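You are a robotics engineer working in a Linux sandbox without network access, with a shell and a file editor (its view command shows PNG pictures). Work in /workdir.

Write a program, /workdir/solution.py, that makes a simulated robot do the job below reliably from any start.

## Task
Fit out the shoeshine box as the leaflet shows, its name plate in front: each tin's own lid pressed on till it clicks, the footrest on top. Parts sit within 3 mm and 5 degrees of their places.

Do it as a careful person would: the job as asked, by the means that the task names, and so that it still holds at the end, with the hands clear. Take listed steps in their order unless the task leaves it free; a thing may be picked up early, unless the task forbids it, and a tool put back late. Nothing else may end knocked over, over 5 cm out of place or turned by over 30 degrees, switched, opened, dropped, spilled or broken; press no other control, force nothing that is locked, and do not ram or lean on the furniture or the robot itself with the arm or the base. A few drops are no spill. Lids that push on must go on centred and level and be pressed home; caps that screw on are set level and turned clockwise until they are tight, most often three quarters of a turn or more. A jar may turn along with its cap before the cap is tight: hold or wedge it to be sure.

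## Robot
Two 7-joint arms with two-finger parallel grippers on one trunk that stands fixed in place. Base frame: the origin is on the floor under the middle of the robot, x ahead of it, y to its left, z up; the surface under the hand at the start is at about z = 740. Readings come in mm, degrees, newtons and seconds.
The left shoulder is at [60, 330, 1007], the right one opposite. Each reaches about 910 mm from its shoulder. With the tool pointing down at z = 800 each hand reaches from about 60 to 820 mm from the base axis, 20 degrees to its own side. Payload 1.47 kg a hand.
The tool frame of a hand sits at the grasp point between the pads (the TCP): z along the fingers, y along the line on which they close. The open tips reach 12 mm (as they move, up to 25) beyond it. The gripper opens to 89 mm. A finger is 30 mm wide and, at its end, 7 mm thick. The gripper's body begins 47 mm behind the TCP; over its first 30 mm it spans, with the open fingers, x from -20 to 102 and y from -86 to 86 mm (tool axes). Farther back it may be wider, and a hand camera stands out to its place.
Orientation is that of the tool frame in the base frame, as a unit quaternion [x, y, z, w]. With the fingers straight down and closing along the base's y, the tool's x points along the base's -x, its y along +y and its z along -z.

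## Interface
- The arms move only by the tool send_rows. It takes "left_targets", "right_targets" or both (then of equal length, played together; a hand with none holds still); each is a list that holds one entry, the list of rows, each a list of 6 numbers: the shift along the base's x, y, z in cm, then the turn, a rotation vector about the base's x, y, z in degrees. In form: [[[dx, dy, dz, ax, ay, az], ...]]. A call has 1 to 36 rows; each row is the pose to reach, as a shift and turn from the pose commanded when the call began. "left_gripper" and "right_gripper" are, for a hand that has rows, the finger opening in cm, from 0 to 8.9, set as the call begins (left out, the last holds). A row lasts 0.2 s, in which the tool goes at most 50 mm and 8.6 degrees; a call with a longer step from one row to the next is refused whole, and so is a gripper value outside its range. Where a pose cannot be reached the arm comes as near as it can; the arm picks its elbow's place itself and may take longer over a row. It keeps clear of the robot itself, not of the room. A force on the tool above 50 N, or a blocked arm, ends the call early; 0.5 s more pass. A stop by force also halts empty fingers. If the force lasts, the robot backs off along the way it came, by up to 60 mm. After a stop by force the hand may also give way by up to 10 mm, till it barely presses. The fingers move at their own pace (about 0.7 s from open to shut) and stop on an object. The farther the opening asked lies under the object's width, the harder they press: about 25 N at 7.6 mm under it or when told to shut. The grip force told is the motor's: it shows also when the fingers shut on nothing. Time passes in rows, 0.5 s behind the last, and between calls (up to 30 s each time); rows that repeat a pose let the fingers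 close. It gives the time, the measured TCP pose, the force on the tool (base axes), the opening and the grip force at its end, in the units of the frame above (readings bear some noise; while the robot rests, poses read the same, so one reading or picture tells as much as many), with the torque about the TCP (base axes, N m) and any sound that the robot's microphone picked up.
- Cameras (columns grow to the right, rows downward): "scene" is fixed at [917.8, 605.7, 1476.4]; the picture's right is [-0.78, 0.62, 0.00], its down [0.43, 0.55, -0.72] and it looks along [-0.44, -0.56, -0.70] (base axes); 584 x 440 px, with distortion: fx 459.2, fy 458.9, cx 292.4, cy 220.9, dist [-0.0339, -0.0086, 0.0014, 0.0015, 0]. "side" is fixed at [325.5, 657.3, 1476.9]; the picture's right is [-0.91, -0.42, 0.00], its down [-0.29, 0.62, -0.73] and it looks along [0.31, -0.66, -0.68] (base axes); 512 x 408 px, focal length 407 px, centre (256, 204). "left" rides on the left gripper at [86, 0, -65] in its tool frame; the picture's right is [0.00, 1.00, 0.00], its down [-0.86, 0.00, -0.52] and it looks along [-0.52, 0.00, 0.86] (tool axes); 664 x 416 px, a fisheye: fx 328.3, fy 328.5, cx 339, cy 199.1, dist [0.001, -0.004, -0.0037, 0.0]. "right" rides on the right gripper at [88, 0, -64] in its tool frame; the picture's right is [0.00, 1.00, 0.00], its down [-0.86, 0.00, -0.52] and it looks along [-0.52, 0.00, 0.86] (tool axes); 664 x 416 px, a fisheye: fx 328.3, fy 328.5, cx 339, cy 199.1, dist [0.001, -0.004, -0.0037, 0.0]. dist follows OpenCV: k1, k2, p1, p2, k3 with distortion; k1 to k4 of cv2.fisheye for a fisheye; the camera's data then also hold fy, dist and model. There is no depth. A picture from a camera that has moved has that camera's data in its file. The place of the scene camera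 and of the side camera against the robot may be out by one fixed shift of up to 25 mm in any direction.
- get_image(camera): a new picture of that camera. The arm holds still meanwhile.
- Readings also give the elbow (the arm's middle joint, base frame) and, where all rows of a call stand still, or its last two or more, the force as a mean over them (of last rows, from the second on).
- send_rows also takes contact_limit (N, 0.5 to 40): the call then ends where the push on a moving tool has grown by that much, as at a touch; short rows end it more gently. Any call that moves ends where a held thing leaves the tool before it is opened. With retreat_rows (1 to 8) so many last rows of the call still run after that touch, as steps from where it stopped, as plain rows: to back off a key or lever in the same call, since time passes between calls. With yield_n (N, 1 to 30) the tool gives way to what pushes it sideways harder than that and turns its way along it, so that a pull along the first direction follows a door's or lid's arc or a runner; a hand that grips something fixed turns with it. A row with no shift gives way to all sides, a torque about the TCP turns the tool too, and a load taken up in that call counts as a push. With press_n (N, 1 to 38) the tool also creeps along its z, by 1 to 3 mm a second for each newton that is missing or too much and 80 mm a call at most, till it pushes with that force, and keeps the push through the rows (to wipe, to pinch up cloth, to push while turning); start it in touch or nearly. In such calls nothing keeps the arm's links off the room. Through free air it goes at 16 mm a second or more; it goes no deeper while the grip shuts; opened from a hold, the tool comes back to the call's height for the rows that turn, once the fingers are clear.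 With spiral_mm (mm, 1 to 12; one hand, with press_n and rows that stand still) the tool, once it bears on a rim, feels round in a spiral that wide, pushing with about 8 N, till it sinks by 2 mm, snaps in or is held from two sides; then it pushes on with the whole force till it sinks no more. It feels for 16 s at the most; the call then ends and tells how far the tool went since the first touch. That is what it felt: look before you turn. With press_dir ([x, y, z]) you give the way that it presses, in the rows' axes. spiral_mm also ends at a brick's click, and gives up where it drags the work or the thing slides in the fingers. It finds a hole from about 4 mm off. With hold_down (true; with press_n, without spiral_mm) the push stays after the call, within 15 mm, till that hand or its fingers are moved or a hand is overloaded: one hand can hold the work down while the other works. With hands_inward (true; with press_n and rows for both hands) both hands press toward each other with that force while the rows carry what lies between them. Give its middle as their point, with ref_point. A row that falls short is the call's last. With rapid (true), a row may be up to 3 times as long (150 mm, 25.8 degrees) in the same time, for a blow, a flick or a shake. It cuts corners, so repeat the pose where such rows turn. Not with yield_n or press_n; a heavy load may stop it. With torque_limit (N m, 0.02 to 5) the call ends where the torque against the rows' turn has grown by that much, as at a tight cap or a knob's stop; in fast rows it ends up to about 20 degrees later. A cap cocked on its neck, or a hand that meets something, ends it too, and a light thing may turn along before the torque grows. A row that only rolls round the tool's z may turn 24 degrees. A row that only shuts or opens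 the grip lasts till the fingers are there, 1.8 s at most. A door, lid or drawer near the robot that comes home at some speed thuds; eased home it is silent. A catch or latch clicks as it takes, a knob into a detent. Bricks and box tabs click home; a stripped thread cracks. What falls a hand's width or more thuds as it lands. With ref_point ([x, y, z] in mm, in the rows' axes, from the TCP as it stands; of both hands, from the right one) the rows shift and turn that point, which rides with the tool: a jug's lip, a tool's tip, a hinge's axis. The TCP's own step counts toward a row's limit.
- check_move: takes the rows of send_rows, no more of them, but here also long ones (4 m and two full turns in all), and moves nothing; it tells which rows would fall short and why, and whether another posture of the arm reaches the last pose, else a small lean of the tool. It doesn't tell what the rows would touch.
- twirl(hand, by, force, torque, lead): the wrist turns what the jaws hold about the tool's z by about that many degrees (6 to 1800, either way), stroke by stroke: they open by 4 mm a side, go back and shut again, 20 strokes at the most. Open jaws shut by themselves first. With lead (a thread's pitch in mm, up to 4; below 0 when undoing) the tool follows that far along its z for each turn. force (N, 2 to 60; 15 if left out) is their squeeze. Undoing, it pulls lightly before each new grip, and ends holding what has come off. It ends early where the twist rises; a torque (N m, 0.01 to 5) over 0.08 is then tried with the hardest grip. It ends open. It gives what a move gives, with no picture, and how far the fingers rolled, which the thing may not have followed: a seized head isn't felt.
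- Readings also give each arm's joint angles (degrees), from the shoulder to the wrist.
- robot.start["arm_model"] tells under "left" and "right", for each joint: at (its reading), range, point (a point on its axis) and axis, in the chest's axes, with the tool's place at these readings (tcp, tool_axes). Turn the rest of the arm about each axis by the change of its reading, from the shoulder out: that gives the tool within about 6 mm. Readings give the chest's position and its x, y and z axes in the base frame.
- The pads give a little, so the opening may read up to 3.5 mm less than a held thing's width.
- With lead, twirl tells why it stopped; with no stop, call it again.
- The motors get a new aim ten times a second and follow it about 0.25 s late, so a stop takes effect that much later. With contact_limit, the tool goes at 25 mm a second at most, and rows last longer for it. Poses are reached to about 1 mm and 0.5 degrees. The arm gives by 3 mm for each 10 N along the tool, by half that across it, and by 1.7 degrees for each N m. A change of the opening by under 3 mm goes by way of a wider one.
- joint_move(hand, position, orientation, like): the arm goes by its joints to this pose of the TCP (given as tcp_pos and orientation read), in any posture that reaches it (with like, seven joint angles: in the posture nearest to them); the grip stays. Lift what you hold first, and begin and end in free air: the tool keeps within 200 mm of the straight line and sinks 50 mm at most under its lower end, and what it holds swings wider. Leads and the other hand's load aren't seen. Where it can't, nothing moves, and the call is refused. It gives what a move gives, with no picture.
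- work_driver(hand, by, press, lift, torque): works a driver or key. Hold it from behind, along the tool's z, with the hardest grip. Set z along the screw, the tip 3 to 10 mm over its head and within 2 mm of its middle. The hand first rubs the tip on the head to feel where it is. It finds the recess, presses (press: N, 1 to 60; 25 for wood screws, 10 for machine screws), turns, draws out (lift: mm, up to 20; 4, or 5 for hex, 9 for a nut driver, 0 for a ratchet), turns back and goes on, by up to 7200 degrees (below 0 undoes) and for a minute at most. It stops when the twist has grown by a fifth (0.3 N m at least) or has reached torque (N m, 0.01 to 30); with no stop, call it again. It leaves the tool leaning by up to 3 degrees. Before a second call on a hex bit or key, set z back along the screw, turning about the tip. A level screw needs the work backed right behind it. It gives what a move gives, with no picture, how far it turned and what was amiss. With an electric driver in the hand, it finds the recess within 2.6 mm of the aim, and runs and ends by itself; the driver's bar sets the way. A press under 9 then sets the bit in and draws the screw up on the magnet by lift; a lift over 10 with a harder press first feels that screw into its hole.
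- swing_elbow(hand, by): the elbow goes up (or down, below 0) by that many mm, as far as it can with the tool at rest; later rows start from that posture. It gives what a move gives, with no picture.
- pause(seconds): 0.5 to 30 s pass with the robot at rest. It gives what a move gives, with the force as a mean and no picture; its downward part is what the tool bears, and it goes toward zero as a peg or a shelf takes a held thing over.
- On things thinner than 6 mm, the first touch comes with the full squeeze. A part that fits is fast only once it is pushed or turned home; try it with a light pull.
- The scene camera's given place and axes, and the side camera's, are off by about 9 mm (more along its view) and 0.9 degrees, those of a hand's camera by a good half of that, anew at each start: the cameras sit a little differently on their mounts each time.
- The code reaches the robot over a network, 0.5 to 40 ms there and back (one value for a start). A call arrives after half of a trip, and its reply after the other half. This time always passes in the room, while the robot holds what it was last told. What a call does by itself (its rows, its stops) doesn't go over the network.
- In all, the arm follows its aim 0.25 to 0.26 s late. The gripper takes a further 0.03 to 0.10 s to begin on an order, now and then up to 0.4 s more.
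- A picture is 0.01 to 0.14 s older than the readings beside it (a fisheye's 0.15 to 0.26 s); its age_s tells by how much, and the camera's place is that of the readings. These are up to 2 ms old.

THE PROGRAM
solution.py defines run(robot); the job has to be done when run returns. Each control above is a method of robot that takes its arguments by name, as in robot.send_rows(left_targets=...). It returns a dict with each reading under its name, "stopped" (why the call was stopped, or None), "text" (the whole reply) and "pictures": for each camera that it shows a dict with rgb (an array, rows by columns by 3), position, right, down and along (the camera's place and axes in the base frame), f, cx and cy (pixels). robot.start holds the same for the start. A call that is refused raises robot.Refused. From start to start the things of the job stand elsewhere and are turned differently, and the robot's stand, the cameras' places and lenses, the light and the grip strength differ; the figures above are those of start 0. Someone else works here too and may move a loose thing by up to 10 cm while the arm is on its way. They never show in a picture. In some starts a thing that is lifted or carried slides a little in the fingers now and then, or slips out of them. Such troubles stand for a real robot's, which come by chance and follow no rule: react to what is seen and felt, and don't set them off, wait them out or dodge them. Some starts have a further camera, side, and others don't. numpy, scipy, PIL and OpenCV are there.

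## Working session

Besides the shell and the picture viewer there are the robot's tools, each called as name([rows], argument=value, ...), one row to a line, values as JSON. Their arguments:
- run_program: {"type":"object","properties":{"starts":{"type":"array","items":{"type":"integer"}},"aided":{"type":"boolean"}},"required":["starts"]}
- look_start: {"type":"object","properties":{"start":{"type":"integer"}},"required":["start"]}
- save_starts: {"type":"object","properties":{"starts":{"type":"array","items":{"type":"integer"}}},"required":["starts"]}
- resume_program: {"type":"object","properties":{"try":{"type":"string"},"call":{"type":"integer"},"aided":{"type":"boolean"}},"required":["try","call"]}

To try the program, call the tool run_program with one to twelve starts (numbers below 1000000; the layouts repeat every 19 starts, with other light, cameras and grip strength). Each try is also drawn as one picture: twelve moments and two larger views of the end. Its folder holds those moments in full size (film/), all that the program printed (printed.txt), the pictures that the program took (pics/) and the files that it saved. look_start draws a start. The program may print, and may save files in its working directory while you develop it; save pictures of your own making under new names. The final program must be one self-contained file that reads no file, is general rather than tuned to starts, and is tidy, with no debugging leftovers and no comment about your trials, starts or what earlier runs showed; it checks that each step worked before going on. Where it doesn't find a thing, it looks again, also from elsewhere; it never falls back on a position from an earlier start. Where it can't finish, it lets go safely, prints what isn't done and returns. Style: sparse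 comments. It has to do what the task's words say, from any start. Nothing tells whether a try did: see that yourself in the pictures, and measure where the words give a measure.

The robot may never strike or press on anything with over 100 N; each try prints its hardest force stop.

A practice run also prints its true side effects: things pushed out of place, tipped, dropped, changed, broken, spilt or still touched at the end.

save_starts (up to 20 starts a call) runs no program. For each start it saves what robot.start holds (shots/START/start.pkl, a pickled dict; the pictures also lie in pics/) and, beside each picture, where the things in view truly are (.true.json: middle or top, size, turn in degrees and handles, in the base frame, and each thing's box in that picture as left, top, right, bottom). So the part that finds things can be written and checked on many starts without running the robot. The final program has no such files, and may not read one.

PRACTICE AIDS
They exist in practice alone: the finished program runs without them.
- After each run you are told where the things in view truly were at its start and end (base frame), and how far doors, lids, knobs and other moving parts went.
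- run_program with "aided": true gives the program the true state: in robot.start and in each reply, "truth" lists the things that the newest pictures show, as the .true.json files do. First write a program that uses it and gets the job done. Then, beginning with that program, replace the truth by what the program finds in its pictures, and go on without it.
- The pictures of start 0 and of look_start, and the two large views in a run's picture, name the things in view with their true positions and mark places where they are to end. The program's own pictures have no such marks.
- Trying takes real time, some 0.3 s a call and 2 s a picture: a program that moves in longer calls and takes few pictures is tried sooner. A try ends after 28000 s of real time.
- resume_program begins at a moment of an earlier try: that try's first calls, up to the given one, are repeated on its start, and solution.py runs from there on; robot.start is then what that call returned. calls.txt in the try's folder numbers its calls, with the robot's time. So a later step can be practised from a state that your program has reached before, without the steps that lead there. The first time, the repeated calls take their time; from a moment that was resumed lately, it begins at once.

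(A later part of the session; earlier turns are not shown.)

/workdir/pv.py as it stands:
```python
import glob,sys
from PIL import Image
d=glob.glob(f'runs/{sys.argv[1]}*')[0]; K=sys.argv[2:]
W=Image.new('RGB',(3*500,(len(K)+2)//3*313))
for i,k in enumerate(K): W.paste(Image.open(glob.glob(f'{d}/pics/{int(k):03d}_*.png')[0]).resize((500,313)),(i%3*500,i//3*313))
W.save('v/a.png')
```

```bash
cd /workdir && cat src/f_job.py
```

```text
# ---------------------------------------------------------------- the job

# Views for the left hand, mirrored for the right: spot from the box's middle, distance, azimuth, pitch.
FIRST_LOOK = [(-20, 90, 390, 0, 10), (-20, 40, 370, -50, 10)]
SURVEY = [(-10, 60, 340, 0, 10), (90, 90, 300, 0, 25), (20, 50, 290, 60, 0), (20, 130, 310, -70, 0),
          (-225, 110, 300, 0, 0), (-215, 410, 300, 0, 0), (10, 310, 300, 70, 0), (30, 470, 300, 0, 0),
          (170, 390, 300, 0, 25)]
SECOND_SURVEY = [(-140, 0, 280, -60, 0), (0, 20, 280, 30, 15), (130, 200, 280, -40, 25), (-60, 240, 280, -40, 0),
                 (-290, 250, 280, 50, 0), (-130, 500, 280, -50, 0), (120, 500, 280, 30, 25)]
# The room that is left free round the spot where a part went missing.
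UNSURE = Shape([block(both(130), both(130), (0, 110), 'unknown')], 0)


def offset(part, goal):
    """How far a part's foot and middle are from their places, and by how much it is turned."""
    height = part.shape.corners[:, 2].max()
    shift = np.linalg.norm(placed(part.T - goal, np.outer((0, height / 2), Z)), axis=1).max()
    turn = angle(part.T[:3, 2], goal[:3, 2])
    if part.kind not in ROUND:
        turn = max(turn, 90 - abs(90 - angle(part.T[:3, 0], goal[:3, 0])))
    return shift, turn


class Job:
    def __init__(self, robot):
        self.robot, latest = robot, dict(robot.start)
        self.arms = [Arm(robot, side, latest) for side in ('left', 'right')]
        self.bench = Thing('bench', BENCH, pose((640, 0, BOARD_Z)))
        self.box = Thing('box', BOX)
        self.seats = {Thing(name, SHAPES[name]): seat for step in STEPS for name, seat in step}
        self.fitted, self.aside, self.last_seen = set(), [], {}
        self.moves, self.puts, self.presses = Counter(), Counter(), Counter()
        self.reviewed, self.shaken = set(), False

    def things(self, *but):
        """All that is known to stand on the table."""
        but += tuple(arm.held for arm in self.arms)
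        return [t for t in (self.bench, self.box, *self.seats) if t.T is not None and t not in but]

    def relief(self, *but):
        return Relief(self.things(*but) + [Thing('unsure', UNSURE, pose((*spot[:2], BOARD_Z)))
                                           for part, spot in self.last_seen.items() if part.T is None])

    def tin_of(self, lid):
        return next(t for t in self.seats if t.name == lid.name.replace('lid', 'tin'))

    def goal(self, part):
        if part.kind == 'lid':
            return pose(self.tin_of(part).T[:3, 3] + Z * LID_SEAT, self.box.T[:3, :3])
        return self.box.T @ self.seats[part]

    def rails(self, name):
        return [self.bench.T @ pose((*spot, 0)) for spot in RAILS if 'divider' in name]

    def other(self, arm):
        return self.arms[arm is self.arms[0]]

    def park(self, arm):
        if np.linalg.norm((arm.tool - arm.rest)[:3, 3]) > 15:
            arm.travel(arm.rest, self.relief())
            arm.home()

    def use(self, arm):
        self.park(self.other(arm))
        if arm.twisted and not arm.held:
            self.park(arm)
        return arm

    def nearest_arm(self, point):
        return self.use(min(self.arms, key=lambda arm: np.linalg.norm(point - arm.shoulder)
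                            + 0.15 * np.linalg.norm(point - arm.tool[:3, 3])))

    # ------------------------------------------------------------ looking

    def look(self, arm, point, distance, azimuth, pitch=0):
        R, relief = facing(azimuth, pitch), self.relief()
        tool = arm.drawn_in(pose(point - R @ (CAMERA + distance * CLEAR_SIGHT), R), 15)
        tool[0, 3] = max(tool[0, 3], 290)
        arm.travel(arm.drawn_in(raised(tool, relief.lift(tool, arm.skin(), 16, 25)), 12), relief)
        return arm.photo()

    def look_round(self, arm, point, distance):
        """Three views of a point from different sides."""
        azimuth = heading(point - arm.shoulder)
        first = -65 * np.sign(arm.wrist(arm.tool)[2] or 1)
        return [self.look(arm, point, distance, azimuth + side) for side in (first, 0, -first)]

    def survey(self, spots):
        views = []
        for arm in self.arms:
            self.use(arm)
            for dx, dy, distance, azimuth, pitch in spots:
                point = self.bench.T[:3, 3] + (dx, dy * arm.sign, 0)
                with suppress(Trouble):
                    views.append(self.look(arm, point, distance, azimuth * arm.sign, pitch))
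        return views

    def seek(self, views, near=None, bar=1.0):
        """Searches the views for the missing parts, near a point or all over; tells whether all are found."""
        def region(points):
            dx, dy, _ = (points - self.bench.T[:3, 3]).T
            close = near is None or np.linalg.norm((points - near)[:, :2], axis=1) < 170
            return close & (abs(dy) < 585) & (dx > -440) & (dx < 330)

        missing = [t for t in self.seats if t.T is None]
        return len(identify(missing, views, self.things(), region, self.rails, bar)) == len(missing)

    def take_stock(self):
        """Finds the box and all parts, and calibrates the hand cameras on the way."""
        for arm in self.arms:
            with suppress(self.robot.Refused):
                arm.home()
        views = self.survey(FIRST_LOOK)
        for spots in (SURVEY, SECOND_SURVEY):
            for arm in self.arms:
                arm.mount[:] = 0
            for view in views:
                view.place()
            self.box.T = find_box(views, [self.bench])
            self.bench.T = pose(self.box.T[:3, 3])
            views += self.survey(spots)
            if calibrate(self.box, views) > 0.45:
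                break
        else:
            raise Hopeless('the box is not found')
        self.bench.T = pose(self.box.T[:3, 3])
        if not self.seek(views):
            self.seek(views + self.survey(SECOND_SURVEY))
        for name in ('short divider', 'post'):
            pair = [t for t in self.seats if t.name == name]
            if all(t.T is not None for t in pair) and pair[0].centre[1] > pair[1].centre[1]:
                pair[0].T, pair[1].T = pair[1].T, pair[0].T

    def lose(self, part):
        self.last_seen[part], part.T = part.centre, None
        self.fitted.discard(part)

    def find_again(self, part):
        """Searches where a part went missing and then all over; a weak lead gets a closer look."""
        spot = self.last_seen.get(part, self.box.centre) * (1, 1, 0) + Z * BOARD_Z
        for spots, bar in ((None, 0.95), (SURVEY, 0.9), (SECOND_SURVEY, 0.9), (None, 0.75)):
            near = None if spots else spot
            views = self.survey(spots) if spots else self.look_round(self.nearest_arm(spot), spot, 300 * bar)
            self.seek(views, near)
            missing = [t for t in self.seats if t.T is None]
            if part in missing:
                self.seek(views, near, 0.5)
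                for lead in (t for t in missing if t.T is not None):
                    guess = lead.centre
                    close = self.look_round(self.nearest_arm(guess), guess, 170 + 0.8 * lead.shape.radius)
                    if not self.confirm(lead, close, bar):
                        lead.T = None
                        self.seek(close, guess)
            if part.T is not None:
                break
        else:
            raise Hopeless(f'the {part.name} is nowhere to be seen')
        for thing in self.things(self.bench, self.box, part):
            reach = 35 if thing in self.fitted else 200
            if np.linalg.norm(thing.centre - part.centre) < reach and not self.still_there(thing, views):
                self.lose(thing)

    def still_there(self, part, views):
        """Whether the views agree with where a part is thought to be, or don't show that place."""
        others = self.things(part)
        for view in views:
            view.set_backdrop(others)
        support, trial = best_fit(part, [part.T], views, others, (2, 1.5, 1), RESTING / 10)
        return rate(part.shape, part.T[None], views)[2][0] < 0.3 or belief(trial, views, support) > 0.6

    def confirm(self, part, views, bar=0.8):
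        """Measures a part in fresh views; tells whether it is where it was thought to be."""
        others, start = self.things(part), part.T
        for view in views:
            view.set_backdrop(others)
        score = belief(part, views, measure_closely(part, views, others))
        if tell_ends(part, views, others):
            score = belief(part, views, measure_closely(part, views, others))
        if score < bar:
            part.T = start
        return score >= bar

    def box_in(self, views):
        """The box as the views show it, and how well they bear that out; several views also trim the camera."""
        others = self.things(self.box) + [arm.held for arm in self.arms if arm.held]
        starts = self.box.T, find_box(views, others, self.box.T)
        support, trial = best_fit(self.box, starts, views, others, (3, 2, 1.5, 1), RESTING)
        if support > 0.55 and len(views) > 1:
            support = fit(trial, views, others, (2.5, 1.5, 1), RESTING, mounts=[views[0].mount], play=MOUNT_TRIM)
        return trial, support

    def follow_box(self, arm, views):
        """Measures the box, which is loose, and moves all that is in it along."""
        inside = [t for t in self.things(self.bench, self.box)
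                  if (abs(apply(inv(self.box.T), t.centre))[:2] < (85, 155)).all()]

        def shift(T):
            for thing in inside:
                thing.T = T @ inv(self.box.T) @ thing.T
            self.box.T = T

        box, support = self.box_in(views)
        if support < 0.55:
            wide = self.look_round(arm, self.box.T[:3, 3], 350)
            unmoved = (box, support), self.box_in(wide)
            shift(find_box(wide, self.things(self.box, *inside)))
            box, support = max(*unmoved, self.box_in(wide), self.box_in(views), key=lambda result: result[1])
            if support < 0.3:
                raise Hopeless('the box is not found')
        shift(box.T)

    def check_seat(self, part, views, leeway=0.0):
        """Measures a part that should be in its place; tells whether it sits there well."""
        goal, others = self.goal(part), self.things(part)
        # A divider beside its slots has one face just where the other belongs.
        starts = [goal @ pose(X * x) for x in ((0, -6.5, 6.5) if part.kind == 'divider' else (0,))]
        support, level = best_fit(part, starts, views, others, (4, 3, 2, 1.5, 1), RESTING)
        free = best_fit(part, [goal], views, others, (4, 3, 2, 1.5, 1), FREE)[0]
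        if support < max(0.55 if part.kind == 'divider' else 0.3, 0.75 * free):
            return False
        shift, turn = offset(level, goal)
        part.T = level.T
        limit = 2.4 if part.kind in ENTRY else min(1.7 + 0.15 * self.puts[part], 2.4)
        return shift < min(limit + leeway, 2.5) and (turn < 4 or part.kind == 'post')

    def check_hold(self, arm, views):
        """Corrects the grasp if the part has slid between the pads."""
        part = arm.held
        if part.kind in ('tin', 'lid') or len(views) > 1:
            trial = Thing(part.name, part.shape, part.T)
            support = fit_in_hand(trial, arm.tool, views)
            sideways = (trial.centre - part.centre) * (1, 1, 0)
            # One view tells distance poorly, and parts slide downward.
            doubt = 4 if len(views) == 1 else 2.5
            if len(views) == 1 and np.linalg.norm(sideways) < doubt:
                trial.T = pose(-sideways) @ trial.T
            shift, turn = offset(trial, part.T)
            if support > 0.4 and (shift > doubt or turn > 1.6 * doubt):
                part.T, arm.grasp = trial.T, Grasp(inv(trial.T) @ arm.tool, arm.grasp.width)

    def review(self):
        """Looks over the whole box and takes up again what no longer sits well."""
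        arm = self.nearest_arm(self.box.centre)
        views = sum((self.look_round(arm, apply(self.box.T, (0, y, 30)), 240) for y in both(65)), [])
        self.follow_box(arm, views)
        self.fitted = {part for part in self.fitted if self.check_seat(part, views, 0.5)}
        self.shaken = False

    # ------------------------------------------------------------ taking hold

    def plan(self, part, goal, relief, holder=None):
        stands = [T for T in self.rails(part.name)
                  if not any(overlap(Thing(part.name, part.shape, T), t) for t in self.things(part, self.bench))]
        return Plan(self.arms, part, goal, relief, stands, holder)

    def plan_pick(self, part, goal):
        """A plan whose first moves the robot agrees it can make, or None."""
        relief = self.relief(part)
        for _ in range(10):
            plan = self.plan(part, goal, relief)
            if plan.cost == np.inf:
                break
            arm, tool = self.use(plan.arm), plan.pose_at(plan.start)[0]
            way = [arm.drawn_in(backed(tool, 45), 4), tool, raised(tool, 15)]
            then = plan.next_pose()
            if not arm.can_follow(way):
                arm.shunned.append(tool)
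            elif not arm.can_follow(way + [arm.drawn_in(raised(then, 50), 4), then]):
                arm.shunned.append(then)
            else:
                return plan
        return None

    def easiest(self, tools, cost):
        """The arm that is best placed for one of the poses, and which; None if none can be reached."""
        for _ in range(10):
            total = np.array([arm.strain(tools, 20) + cost for arm in self.arms])
            if not np.isfinite(total).any():
                break
            a, k = np.unravel_index(total.argmin(), total.shape)
            arm = self.use(self.arms[a])
            if arm.can_follow([arm.drawn_in(backed(tools[k], 45), 4), tools[k]]):
                return arm, k
            arm.shunned.append(tools[k])
        return None, None

    def set_aside(self, part):
        self.aside.insert(0, part)
        self.fitted.discard(part)
        return True

    def uncover(self, part, goal):
        """Chooses a part that has to go, because it lies on this one or in its place."""
        places = np.array([part.T] if goal is None else [part.T, goal])
        covers = [t for t in self.things(part, self.bench, self.box, *self.aside)
                  if Relief([t]).lift(places, part.shape.edges[:, :3], -3, 0).max() > 4]
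        return covers and self.set_aside(max(covers, key=lambda t: t.centre[2]))

    def set_neighbour_aside(self, part, goal):
        """Chooses a neighbour that has to go, because it keeps the fingers from a part."""
        places = np.array([part.T] if goal is None else [part.T, goal])
        near = KDTree(np.concatenate(placed(places, part.shape.edges[:, :3])))
        gaps = {t: near.query(apply(t.T, t.shape.edges[:, :3]))[0].min()
                for t in self.things(part, self.bench, self.box, *self.fitted, *self.aside)}
        loose = [t for t in sorted(gaps, key=gaps.get)[:3] if gaps[t] < 100]
        for group in [(t,) for t in loose] + list(itertools.combinations(loose, 2)):
            if self.plan(part, goal, self.relief(part, *group)).cost < np.inf:
                return self.set_aside(group[0])
        return False

    def lift_clear(self, part):
        """Takes a part that lies awkwardly by any pinch, and lays it on open ground."""
        tools, widths, cost = map(np.concatenate, zip(*(rough_pinches(part, seed) for seed in range(20))))
        crowd, gaps = crowding(tools, widths, self.relief(part))
        arm, k = self.easiest(tools, cost + crowd)
        if arm:
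            self.take(arm, part, tools[k], Grasp(inv(part.T) @ tools[k], widths[k]), gaps[k])
            self.lay_down(arm)
        return bool(arm)

    def drag_clear(self, part):
        """Draws a part by its top away from what keeps the fingers off it."""
        relief = self.relief(part)
        shift = way_out(part, relief)
        point = part.centre + unit(shift) * min(0.2 * np.ptp(apply(part.T, part.shape.corners) @ unit(shift)), 40)
        point[2] = Relief([part]).under(point, 4)
        tools = np.array([pose(point, rot(0, 0, yaw)) @ grasp.T for yaw in range(0, 180, 15)
                          for grasp in pinches(0, X, Z, [np.zeros(3)], (0, 15, 30))])
        crowd = sum(crowding(raised(pose(s) @ tools, 1), np.zeros(len(tools)), relief)[0] for s in (0 * shift, shift))
        arm, k = self.easiest(tools, crowd)
        if not arm or not shift.any():
            return False
        arm.travel(arm.drawn_in(raised(tools[k], 25), 4), self.relief(), **arm.opening(0))
        arm.feel(raised(tools[k], -4), 3)
        arm.go([pose(shift) @ arm.tool], 4, press_n=4, press_dir=[0, 0, -1])
        arm.go([arm.drawn_in(raised(arm.tool, 40), 4)], 12)
        self.lose(part)
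        self.shaken = True
        return True

    def close_on(self, arm, part, tool, grasp):
        """Goes in from before the tool's pose and grips the part."""
        if not arm.reach(tool, 1.2) and np.linalg.norm((arm.tool - tool)[:3, 3]) > 2.5:
            arm.shunned.append(tool)
            arm.go([arm.drawn_in(backed(tool, 45), 4)], 12)
            raise Trouble(f'the fingers met something beside the {part.name}')
        opening = arm.width
        arm.grip(0)
        if not -4 < arm.width - grasp.width < 3:
            arm.shunned.append(tool)
            arm.grip(opening)
            arm.go([arm.drawn_in(backed(tool, 45), 4)], 12)
            raise Trouble(f'the fingers missed the {part.name}')
        miss = (inv(tool) @ arm.tool)[:3, 3] * (1, 0, 1)
        arm.held, arm.grasp = part, Grasp(grasp.T @ pose(miss), grasp.width)
        part.T = arm.tool @ inv(arm.grasp.T)

    def take(self, arm, part, tool, grasp, gap):
        arm.travel(arm.drawn_in(backed(tool, 45), 4), self.relief(), **arm.opening(grasp.width + 2 * gap))
        if best_fit(part, [part.T], [arm.photo()], self.things(part), (2, 1.5, 1), RESTING / 20)[0] < 0.2:
            self.lose(part)
            raise Trouble(f'the {part.name} is no longer where it was')
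        self.close_on(arm, part, tool, grasp)
        rise = self.relief().lift(part.T, part.shape.edges[:, :3], 3, 4)
        arm.feel(arm.drawn_in(raised(arm.tool, np.clip(rise, 10, 50)), 2), 15, 8)

    def pick(self, part):
        goal = None if part in self.aside else self.goal(part)
        if self.uncover(part, goal):
            return
        plan = self.plan_pick(part, goal)
        if plan:
            tool, gap = plan.pose_at(plan.start)
            self.take(plan.arm, part, tool, plan.grasp, gap)
        elif not (self.set_neighbour_aside(part, goal) or self.lift_clear(part) or self.drag_clear(part)):
            raise Hopeless(f'there is no way to take hold of the {part.name}')

    def hand_over(self, giver, meeting):
        part, taker, relief = giver.held, self.other(giver), self.relief()
        grasp = meeting.turn @ meeting.grasp.T
        lift = max(relief.lift(meeting.T @ giver.grasp.T, giver.skin(), 16, 25),
                   relief.lift(meeting.T @ grasp, HAND_SKIN, 16, 25))
        giver.travel(raised(meeting.T, lift) @ giver.grasp.T, relief)
        taker.travel(backed(part.T @ grasp, 90), relief, **taker.opening(meeting.grasp.width + 14))
        self.check_hold(giver, [giver.photo(), taker.photo()])
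        tool = part.T @ grasp
        taker.go([backed(tool, 40)], 15)
        try:
            self.close_on(taker, part, tool, meeting.grasp)
        except Trouble:
            taker.go([backed(tool, 120)], 20)
            self.park(taker)
            raise
        giver.let_go(7, 110)
        self.park(giver)

    # ------------------------------------------------------------ putting down

    def carry(self, arm):
        """Takes the held part to its place, to a free spot, or to the other hand."""
        part = arm.held
        goal = None if part in self.aside else self.goal(part)
        for _ in range(12):
            plan = self.plan(part, goal, self.relief(), arm)
            if plan.cost == np.inf:
                break
            if not arm.can_follow([arm.drawn_in(raised(plan.next_pose(), 50), 4), plan.next_pose()]):
                arm.shunned.append(plan.next_pose())
            elif isinstance(plan.move, Meeting):
                return self.hand_over(arm, plan.move)
            else:
                return self.put(arm, plan, plan.move.T is goal)
        self.lay_down(arm)

    def lay_down(self, arm):
        """Lays the held part on open ground just as it hangs."""
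        part, relief = arm.held, self.relief()
        tools = free_places(part, part.T[:3, :3], relief, 300) @ arm.grasp.T
        cost = arm.strain(tools, 50) + relief.lift(raised(tools, 15), arm.skin(), 16, 0)
        if not np.isfinite(cost).any():
            raise Hopeless(f'there is no way to put the {part.name} down')
        arm.travel(raised(tools[cost.argmin()], 30), relief)
        arm.feel(raised(arm.tool, -45), 3, 3)
        self.aside = [t for t in self.aside if t is not part]
        arm.let_go(7)
        self.lose(part)

    def put(self, arm, plan, final):
        part, turn, relief = arm.held, plan.move.turn[plan.index], self.relief()
        tool = plan.next_pose()
        arm.travel(arm.drawn_in(raised(tool, relief.lift(tool, arm.skin(), 8, 12)), 4), relief)
        view = arm.photo()
        self.check_hold(arm, [view])
        if final:
            box, support = self.box_in([view])
            if support < 0.45 or offset(box, self.box.T)[0] > 4:
                before = self.box.T
                self.follow_box(arm, self.look_round(arm, self.box.centre, 300))
                if offset(self.box, before)[0] > 1.5:
                    raise Trouble('the box has moved')
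                arm.travel(arm.drawn_in(raised(tool, relief.lift(tool, arm.skin(), 8, 12)), 4), relief)
        tool = plan.move.T @ turn @ arm.grasp.T
        entry = ENTRY.get(part.kind, 0) if final else 12 * (part.kind == 'divider' and plan.move.T[2, 2] > 0.9)
        self.puts[part] += final
        lidding, arm.clicked = final and part.kind == 'lid', False
        arm.reach(raised(tool, entry + 7), 0.6, arm.foot())
        if lidding:
            if arm.push(tool, (6, 12, 16)):
                part = self.join(part, arm)
                arm.set_down(self.goal(part) @ turn @ arm.grasp.T)
        elif not (arm.insert(tool, entry) if entry else arm.set_down(tool)) and final:
            arm.feel(arm.drawn_in(raised(tool, entry + 25), 4), 15, 8)
            self.set_aside(part)
            self.shaken = True
            raise Trouble(f'the {part.name} does not go into its place')
        self.aside = [t for t in self.aside if t is not part]
        # A lid that touches down early has brought its tin along, so it is fast.
        if part.kind == 'lid' and self.puts[part] and not final and (arm.tool - tool)[2, 3] > 9:
            self.join(part)
        else:
            part.T = raised(part.T, (tool - arm.tool)[2, 3])
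        arm.let_go(min(plan.move.gap[plan.index], 4))
        if lidding and arm.clicked and part.kind == 'lid':
            self.join(part)

    def join(self, lid, holder=None):
        """From its click on, a lid is one with its tin."""
        tin = self.tin_of(lid)
        closed = Thing(f'closed {tin.name}', SHAPES[f'closed {tin.name}'], lid.T @ pose(-Z * LID_SEAT))
        self.seats = {closed if t is tin else t: seat for t, seat in self.seats.items() if t is not lid}
        self.fitted.discard(tin)
        self.aside = [t for t in self.aside if t not in (tin, lid)]
        if holder:
            holder.held, holder.grasp = closed, Grasp(raised(holder.grasp.T, LID_SEAT), holder.grasp.width)
        return closed

    def press(self, part):
        """Presses a lid or a divider with the shut fingers; tells whether it has gone home."""
        goal, (_, half, top) = self.goal(part), part.shape.corners.max(0)
        self.presses[part] += 1
        rests = []
        for y in (0,) if part.kind == 'lid' else both(0.65 * half):
            touches = [grasp.T for grasp in pinches(0, X, Z, [(0, y, top)], (0, 30))]
            tools = np.concatenate(goal @ (np.eye(4)[None] if y else twins(part.kind))[:, None] @ touches)
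            arm, k = self.easiest(tools, crowding(raised(tools, 4), np.zeros(len(tools)), self.relief(part))[0])
            if not arm:
                return False
            tool = tools[k]
            arm.travel(arm.drawn_in(raised(tool, 30), 4), self.relief(), **arm.opening(0))
            arm.push(tool, (12, 22, 30) if part.kind == 'lid' else (8, 8))
            rests.append(abs(arm.tool - tool)[2, 3])
            arm.go([arm.drawn_in(raised(tool, 40), 4)], 12)
        return arm.clicked if part.kind == 'lid' else max(rests) < 2

    # ------------------------------------------------------------ the steps

    def attend(self, part):
        """Looks closely at a part, and then accepts it, presses it home or picks it up."""
        arm = self.nearest_arm(part.centre)
        views = self.look_round(arm, part.centre, 150 + 0.8 * part.shape.radius)
        near = part not in self.aside and offset(part, self.goal(part))[0] < 12
        if near:
            self.follow_box(arm, views)
        if near and part.kind != 'lid':
            seated = self.check_seat(part, views)
            if part.kind == 'divider':
                seated = ((self.fitted or notches_shown(part, views, self.things(part)) > -0.05)
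                          and (seated or self.presses[part] < 3 and self.press(part)))
            if seated:
                return self.fitted.add(part)
        if not self.confirm(part, views):
            return self.lose(part)
        shift, turn = offset(part, self.goal(part))
        if near and part.kind == 'divider' and shift < 2.4 and turn < 3:
            return self.fitted.add(part)
        if near and part.kind == 'lid':
            if self.presses[part] <= self.puts[part] and shift < 4.5 and turn < 8:
                return self.press(part) and self.join(part)
            self.aside.append(part)
            self.shaken = True
        self.pick(part)

    def advance(self):
        """Makes the next move; tells whether there was one left to make."""
        holder = next((arm for arm in self.arms if arm.held), None)
        lost = [part for part in self.seats if part.T is None]
        waiting = self.aside + [part for part in self.seats if part not in self.fitted]
        part = holder.held if holder else next(iter(lost + waiting), None)
        stage = part.kind if part else 'end'
        self.moves[part] += 1
        if self.moves[part] > 30:
            raise Hopeless(f'the {part.name} will not go into its place' if part else 'the parts do not stay in place')
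        try:
            if holder:
                self.carry(holder)
            elif lost:
                self.find_again(part)
            elif not self.aside and (self.shaken or stage in {'post', 'end'} - self.reviewed):
                self.review()
                self.reviewed.add(stage)
            elif part:
                self.attend(part)
            else:
                return False
        except Dropped as trouble:
            print(trouble)
            self.lose(trouble.part)
            self.shaken = True
        except (Trouble, self.robot.Refused) as trouble:
            print(trouble)
        return True

    def do(self):
        self.take_stock()
        while self.advance():
            pass

    def finish(self):
        for arm in self.arms:
            if arm.held:
                arm.feel(raised(arm.tool, TABLE_Z - arm.tool[2, 3]))
                arm.let_go(6)
            self.park(arm)


def run(robot):
    job = Job(robot)
    for stage in (job.do, job.finish):
        try:
            stage()
        except Exception as trouble:
            print(f'Stopped: {trouble}')
    undone = [part.name for part in job.seats if part not in job.fitted]
    print(f"Not done: {', '.join(undone)}" if undone else 'The box is fitted out.')
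```

```bash
cd /workdir && cat src/d_arm.py
```

```text
# ---------------------------------------------------------------- an arm

DOWN = np.diag([-1.0, 1, -1])
CAMERA, CLEAR_SIGHT = np.array([86, 0, -65]), np.array([-0.36, 0, 0.93])


def facing(azimuth, pitch=0.0):
    """Fingers down with the camera towards an azimuth, leaning that way by the pitch."""
    return rot(0, 0, azimuth + 180) @ rot(0, pitch, 0) @ DOWN


class Arm:
    def __init__(self, robot, side, latest):
        self.robot, self.side, self.latest = robot, side, latest
        self.sign = 1 if side == 'left' else -1
        self.shoulder = np.add(latest['chest position'], latest['arm_model'][side]['point'][0])
        self.rest = pose((380, 450 * self.sign, 1020), facing(0))
        self.mount = np.zeros(6)
        self.held = self.grasp = None
        self.shunned, self.clicked = [], False

    @property
    def tool(self):
        return pose(self.latest[f'{self.side}_tcp_pos'],
                    Rotation.from_quat(self.latest[f'{self.side}_orientation']).as_matrix())

    @property
    def width(self):
        return float(self.latest[f'{self.side}_gripper_width'])

    @property
    def twisted(self):
        return abs(self.latest[f'{self.side}_joint angles'][2]) > 60

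    def wrist(self, tools):
        """Estimates of the reach to spare, the wrist's bend, its roll, and how far the bend points from downward."""
        z = tools[..., :3, 2]
        flange = tools[..., :3, 3] - 246.8 * z - self.shoulder
        along = np.sum(flange * z, -1)
        span = np.hypot(np.linalg.norm(flange - z * along[..., None], axis=-1) - 76, along)
        droop = np.arccos(np.clip((span ** 2 + 351 ** 2 - 298 ** 2) / (702 * span), -1, 1)) + 0.22
        pitch = np.maximum(np.arcsin(unit(flange)[..., 2]) - droop, -0.9)[..., None]
        forearm = unit(flange * (1, 1, 0)) * np.cos(pitch) + Z * np.sin(pitch)
        x, y = (np.sum(forearm * tools[..., :3, k], -1) for k in (0, 1))
        sway = angle(np.cross(forearm, z), np.cross(Z, forearm))
        return 648.9 - span, angle(forearm, z), np.degrees(np.arctan2(-y, x)), sway

    def strain(self, tools, rise=0):
        """A cost for how awkward the poses are; inf where the arm can't take them."""
        slack, bend, roll, _ = self.wrist(tools)
        slack = np.minimum(slack, self.wrist(raised(tools, rise))[0])
        tilt = angle(tools[..., :3, 2], -Z)
        flange = tools[..., :3, 3] - 246.8 * tools[..., :3, 2]
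        across = -self.sign * flange[..., 1]
        cost = ((tilt / 50) ** 2 + (roll / 140) ** 4 + (np.maximum(22 - slack, 0) / 13) ** 2
                + (np.maximum(40 - bend, 0) / 15) ** 2 + np.maximum(across + 100, 0) / 250)
        able = ((slack > 5) & (slack < 420) & (abs(roll) < 150) & (bend > 14) & (tilt < 100)
                & (across < 220) & (flange[..., 0] > 200))
        for T in self.shunned:
            apart = abs(tools - T)[..., :3, :]
            able &= (np.linalg.norm(apart[..., 3], axis=-1) > 12) | (apart[..., :3].max((-1, -2)) > 0.2)
        return np.where(able, cost, np.inf)

    def drawn_in(self, tools, spare=10):
        """The poses, shifted towards the shoulder as far as is needed to reach them."""
        for _ in range(3):
            lack = np.maximum(spare - self.wrist(tools)[0], 0)[..., None]
            tools = pose(lack * unit((self.shoulder - backed(tools, 246.8)[..., :3, 3]) * (1, 1, 0))) @ tools
        return tools

    def line(self, a, b, step=45, turn=8):
        """Poses after a up to b, rolling the way that keeps the wrist off its stop."""
        swing = unit(np.cross(a[:3, 2], b[:3, 2])) * angle(a[:3, 2], b[:3, 2])
        first, swung, last = self.wrist(np.array([a, pose(b[:3, 3], rot(swing) @ a[:3, :3]), b]))[2]
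        twist = last - first - wrap(swung - first)
        n = int(max(np.linalg.norm((b - a)[:3, 3]) / step, np.hypot(np.linalg.norm(swing), twist) / turn)) + 1
        t = np.arange(1, n + 1)[:, None] / n
        return list(pose(a[:3, 3] + t * (b - a)[:3, 3], rot(t * swing) @ a[:3, :3] @ rot(t * twist * Z)))

    def skin(self):
        """Points over the hand and what it holds, which may swing a little, in the tool's frame."""
        points = [HAND_SKIN, finger_skin(self.width)[::2]]
        if self.held:
            shape = self.held.shape
            outline = np.r_[shape.corners, shape.edges[::5, :3]]
            points += [apply(spin(0, swing, 0) @ inv(self.grasp.T), outline) for swing in (-5, 5)]
        return np.concatenate(points)

    def route(self, start, end, relief):
        """Poses that go up from the start, over all that is in the way, and down to the end."""
        across = np.array([start] + self.line(start, end, 35))
        for _ in range(2):
            height = across[:, 2, 3] + relief.lift(across, self.skin(), 16, 18)
            height = np.minimum(np.maximum.accumulate(height), np.maximum.accumulate(height[::-1])[::-1])
            k = np.arange(len(height))
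            across[:, 2, 3] = (height - 15 * abs(k - k[:, None])).max(1)
            across = self.drawn_in(across, 4)
        return [across[0], *across, across[-1], across[-1], *self.line(across[-1], end, 20)]

    def rows(self, poses):
        start, rows, last = self.tool, [], np.zeros(3)
        for T in poses:
            turn = turn_of(T @ inv(start))
            last = min((turn + 360 * k * unit(turn) for k in (0, -1, 1)), key=lambda v: np.linalg.norm(v - last))
            rows.append([*map(float, (T - start)[:3, 3] / 10), *map(float, last)])
        return {f'{self.side}_targets': [rows]}

    def can_follow(self, way):
        poses = [self.tool]
        for T in way:
            poses += self.line(poses[-1], T, 300, 45)
        return 'short' not in self.robot.check_move(**self.rows(poses[1:37]))['text']

    def listen(self, reply):
        self.clicked |= 'snap' in reply['text'] or 'click' in reply['text']
        return reply

    def note(self, reply):
        self.latest.update(self.listen(reply))
        if self.held:
            self.held.T = self.tool @ inv(self.grasp.T)
            if 'left the tool' in (reply['stopped'] or '') or self.width < 0.5 * self.grasp.width:
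                part, self.held = self.held, None
                self.grip(self.width + 10)
                raise Dropped(part)
        return reply

    def send(self, poses, **options):
        """One call along the poses; tells whether it got to their end."""
        reply = self.note(self.robot.send_rows(**self.rows(poses), **options))
        return not reply['stopped'] and 'out of reach' not in reply['text']

    def go(self, way, step=45, **options):
        poses = [self.tool]
        for T in way:
            poses += self.line(poses[-1], T, step)
        for k in range(1, len(poses), 20):
            if not self.send(poses[k:k + 20], **options):
                return False
        return True

    def travel(self, end, relief, **options):
        if not self.go(self.route(self.tool, end, relief) + [end], 30 if self.held else 45, **options):
            self.shunned.append(end)
            self.go([self.drawn_in(raised(self.tool, max(self.rest[2, 3] - self.tool[2, 3], 0)), 4)], 20)
            self.home()
            raise Trouble(f'the {self.side} arm was held up on its way')

    def feel(self, end, force=4, step=5):
        """Moves gently towards a pose; tells whether it got there without touching anything."""
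        return self.go([end], step, contact_limit=force)

    def reach(self, end, tolerance, points=np.zeros((1, 3))):
        """Feels its way to a pose and corrects it till the points of the tool's frame are where they should be."""
        for _ in range(5):
            if not self.feel(end, 5):
                return False
            if np.linalg.norm(placed(self.tool - end, points) * (1, 1, 0.6), axis=1).max() < tolerance:
                break
        return True

    def foot(self):
        """The lowest corners of the held part, in the tool's frame."""
        corners = self.held.shape.corners * (self.held.kind not in ROUND)
        return apply(inv(self.grasp.T), corners[corners[:, 2] == 0])

    def set_down(self, tool):
        """Lowers the held part till it stands, and again if that is not quite on the spot; tells whether it is down."""
        for attempt in range(4):
            if attempt:
                self.go([raised(self.tool, 2), raised(tool, rest + 2)], 2)
            self.feel(raised(tool, -8), 3, 1.5)
            rest = (self.tool - tool)[2, 3]
            if np.linalg.norm(placed(self.tool - tool, self.foot())[:, :2].mean(0)) < 0.8:
                break
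        return rest < 12

    def insert(self, tool, entry):
        """Lowers the held part into its slots; where it catches, tries the likeliest spot not tried yet."""
        spots = np.moveaxis(np.mgrid[-8:8.1:0.25, -8:8.1:0.25], 0, -1)
        closing = unit(tool[:2, 1])
        odds = np.exp(-0.5 * (spots @ closing / 0.9) ** 2) / (1 + (spots @ (closing[::-1] * (1, -1)) / 1.5) ** 2)
        aim, level, rim = tool, entry, entry
        for _ in range(32):
            entered = self.feel(raised(aim, level - 6), 3, 1.2)
            # The chamfer of a socket leads a post in, given a firmer push.
            chamfer = self.held.kind == 'post' and (self.tool - tool)[2, 3] < rim - 0.8
            for _ in range(2 * (entered or chamfer)):
                self.feel(raised(aim, -8), 8, 3)
            rest, misses = (self.tool - tool)[2, 3], placed(self.tool - tool, self.foot())[:, :2]
            if rest < 7.5:
                return rest > -5
            near = np.exp(-0.5 * np.sum((spots - misses.mean(0)) ** 2, -1))
            if rest < level - 6:
                odds, rim = near, rest
            elif chamfer:
                odds *= 0.1 + np.sqrt(near)
            odds *= 1 - 0.8 * (abs(spots[..., None, :] - misses).max((-1, -2)) < 0.9)
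            level, rim = min(level, rest), max(rim, rest)
            aim = pose((*spots.reshape(-1, 2)[gaussian_filter(odds, 2).argmax()], 0)) @ tool
            clear = 3 + (rim if chamfer else rest)
            self.go([raised(self.tool, clear - rest), raised(aim, clear)], 3)
        return False

    def push(self, tool, forces):
        """Presses down at a pose, each time harder, till something clicks; tells whether it did."""
        self.clicked = False
        for force in forces:
            if not self.clicked:
                self.feel(raised(tool, -10), force, 3)
        return self.clicked

    def opening(self, width):
        return {f'{self.side}_gripper': float(np.clip(width, 0, 89)) / 10}

    def grip(self, width):
        self.send([self.tool], **self.opening(width))

    def let_go(self, gap, back=45):
        self.held = None
        self.grip(self.width + 2 * gap)
        self.go([self.drawn_in(backed(self.tool, back), 3)], 12)

    def home(self):
        self.note(self.robot.joint_move(
            hand=self.side, position=self.rest[:3, 3].tolist(), like=[-20, -25, 0, 130, 0, 75, -20],
            orientation=Rotation.from_matrix(self.rest[:3, :3]).as_quat().tolist()))

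    def photo(self):
        picture = self.listen(self.robot.get_image(camera=self.side))['pictures'][self.side]
        return View(picture, self.mount, self.tool, self.width)
```

```bash
cd /workdir && head -c 1500 runs/037_start139/calls.txt; echo; wc -l runs/037_start139/calls.txt; ls runs/037_start139/pics | grep png | sort -n | tr '\n' ' '
```

```text
1 3.3 s joint_move
2 6.3 s joint_move
3 11.2 s send_rows
4 11.2 s get_image
5 14.3 s send_rows
6 14.3 s get_image
7 18.9 s send_rows
8 19.9 s joint_move
9 24.2 s send_rows
10 24.2 s get_image
11 27.4 s send_rows
12 27.4 s get_image
13 34.9 s send_rows
14 35.9 s joint_move
15 40.4 s send_rows
16 41.1 s send_rows
17 41.1 s get_image
18 43.5 s send_rows
19 43.5 s get_image
20 47.0 s send_rows
21 47.0 s get_image
22 51.5 s send_rows
23 52.7 s send_rows
24 52.7 s get_image
25 56.2 s send_rows
26 56.2 s get_image
27 59.8 s send_rows
28 59.8 s get_image
29 63.4 s send_rows
30 63.4 s get_image
31 66.9 s send_rows
32 66.9 s get_image
33 69.5 s send_rows
34 69.5 s get_image
35 73.4 s send_rows
36 74.6 s joint_move
37 78.7 s send_rows
38 78.8 s get_image
39 81.1 s send_rows
40 81.1 s get_image
41 84.7 s send_rows
42 84.7 s get_image
43 89.2 s send_rows
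44 90.3 s send_rows
45 90.3 s get_image
46 93.9 s send_rows
47 93.9 s get_image
48 97.5 s send_rows
49 97.5 s get_image
50 101.0 s send_rows
51 101.0 s get_image
52 104.6 s send_rows
53 104.6 s get_image
54 107.1 s send_rows
55 107.1 s get_image
56 141.2 s send_rows
57 141.3 s get_image
58 144.8 s send_rows
59 144.8 s get_image
60 148.4 s send_rows
61 148.4 s get_image
62 149.5 s check_move
63 149.5 s check_move
64 154.8 s send_rows
65 155.9 s send_rows
66 155.9 s get_image
67 158.5 s send_rows
68 159.2 s send_rows
69 160.3 s send_rows
70 161.5 s send_rows
71 161.6 s check_move
72 164.7 s send_rows
73 164.7 s get_image
74 166.7 s send_row
1125 runs/037_start139/calls.txt
000_left.png 000_right.png 000_scene.png 000_side.png 005_left.png 008_left.png 013_right.png 016_right.png 023_left.png 025_left.png 028_left.png 032_left.png 034_left.png 037_left.png 039_left.png 042_left.png 044_left.png 050_right.png 052_right.png 055_right.png 059_right.png 061_right.png 064_right.png 066_right.png 069_right.png 071_right.png 074_right.png 076_right.png 078_right.png 084_right.png 092_right.png 115_right.png 117_right.png 120_right.png 122_right.png 124_right.png 127_right.png 132_right.png 141_right.png 143_right.png 146_right.png 148_right.png 150_right.png 153_right.png 155_right.png 157_right.png 159_right.png 162_right.png 164_right.png 166_right.png 171_right.png 177_right.png 179_right.png 182_right.png 184_right.png 186_right.png 188_right.png 190_right.png 193_right.png 195_right.png 199_right.png 209_right.png 210_left.png 222_left.png 255_right.png 257_right.png 259_right.png 261_right.png 263_right.png 266_right.png 280_right.png 287_right.png 366_right.png 378_right.png 380_right.png 382_right.png 385_right.png 387_right.png 389_right.png 391_right.png 393_right.png 395_right.png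 400_right.png 408_right.png 417_right.png 419_right.png 421_right.png 426_left.png 428_left.png 430_left.png 435_left.png 442_left.png 452_left.png 462_right.png 464_right.png 467_right.png 469_right.png 471_right.png 473_right.png 478_left.png 480_left.png 482_left.png 487_left.png 490_left.png 492_left.png 494_left.png 496_left.png 498_left.png 500_left.png 504_left.png 511_left.png 525_left.png 538_right.png 540_right.png 542_right.png 545_right.png 547_right.png 549_right.png 554_left.png 556_left.png 558_left.png 563_left.png 565_left.png 567_left.png 569_left.png 572_left.png 574_left.png 576_left.png 580_left.png 588_left.png 613_left.png 615_left.png 617_left.png 638_left.png 640_left.png 642_left.png 644_left.png 646_left.png 648_left.png 652_left.png 658_left.png 660_left.png 662_left.png 664_left.png 667_left.png 739_left.png 749_right.png 752_right.png 754_right.png 756_right.png 758_right.png 760_right.png 765_left.png 767_left.png 769_left.png 774_left.png 781_left.png 809_left.png 811_left.png 813_left.png 815_left.png 817_left.png 819_left.png 823_left.png 830_left.png 840_left.png 842_left.png 844_left.png 846_left.png 848_left.png 850_left.png 854_left.png 861_left.png 874_left.png 876_left.png 878_left.png 881_left.png 883_left.png 885_left.png 889_left.png 897_left.png 909_right.png 911_right.png 913_right.png 915_right.png 917_right.png 919_right.png 923_right.png 931_right.png 940_right.png 942_right.png 944_right.png 946_right.png 948_right.png 950_right.png 954_right.png 961_right.png 972_right.png 974_right.png 976_right.png 978_right.png 980_right.png 983_right.png 987_right.png 994_right.png 1007_right.png 1009_right.png 1011_right.png 1013_right.png 1015_right.png 1017_right.png 1021_right.png 1029_right.png 1039_right.png 1042_right.png 1044_right.png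 1048_left.png 1050_left.png 1052_left.png 1056_left.png 1062_left.png 1071_left.png 1073_left.png 1075_left.png 1077_left.png 1079_left.png 1081_left.png 1086_left.png 1094_left.png 1097_left.png 1099_left.png 1101_left.png 1103_left.png 1105_left.png 1108_left.png 1110_left.png 1112_left.png 1114_left.png 1116_left.png 1118_left.png 1122_right.png 1124_right.png 1126_right.png 1129_right.png 1131_right.png 1133_right.png 1135_right.png 1137_right.png 1139_right.png 1145_left.png 1147_left.png 1149_left.png 1151_left.png 1153_left.png 1155_left.png 1157_left.png 1161_right.png 1163_right.png 1165_right.png 1167_right.png 1169_right.png 1171_right.png 1173_right.png 1175_right.png 1177_right.png 1179_right.png 1183_left.png 1185_left.png 1187_left.png 
```

```bash
cd /workdir && python3 pv.py 037_start139 127 132 141 146 153 162 166 171 179 186 195 199 && cp v/a.png v/b.png && python3 pv.py 037_start139 209 210 222 255 257 259 263 266 280 287 366 378
```

```text
(no output)
```

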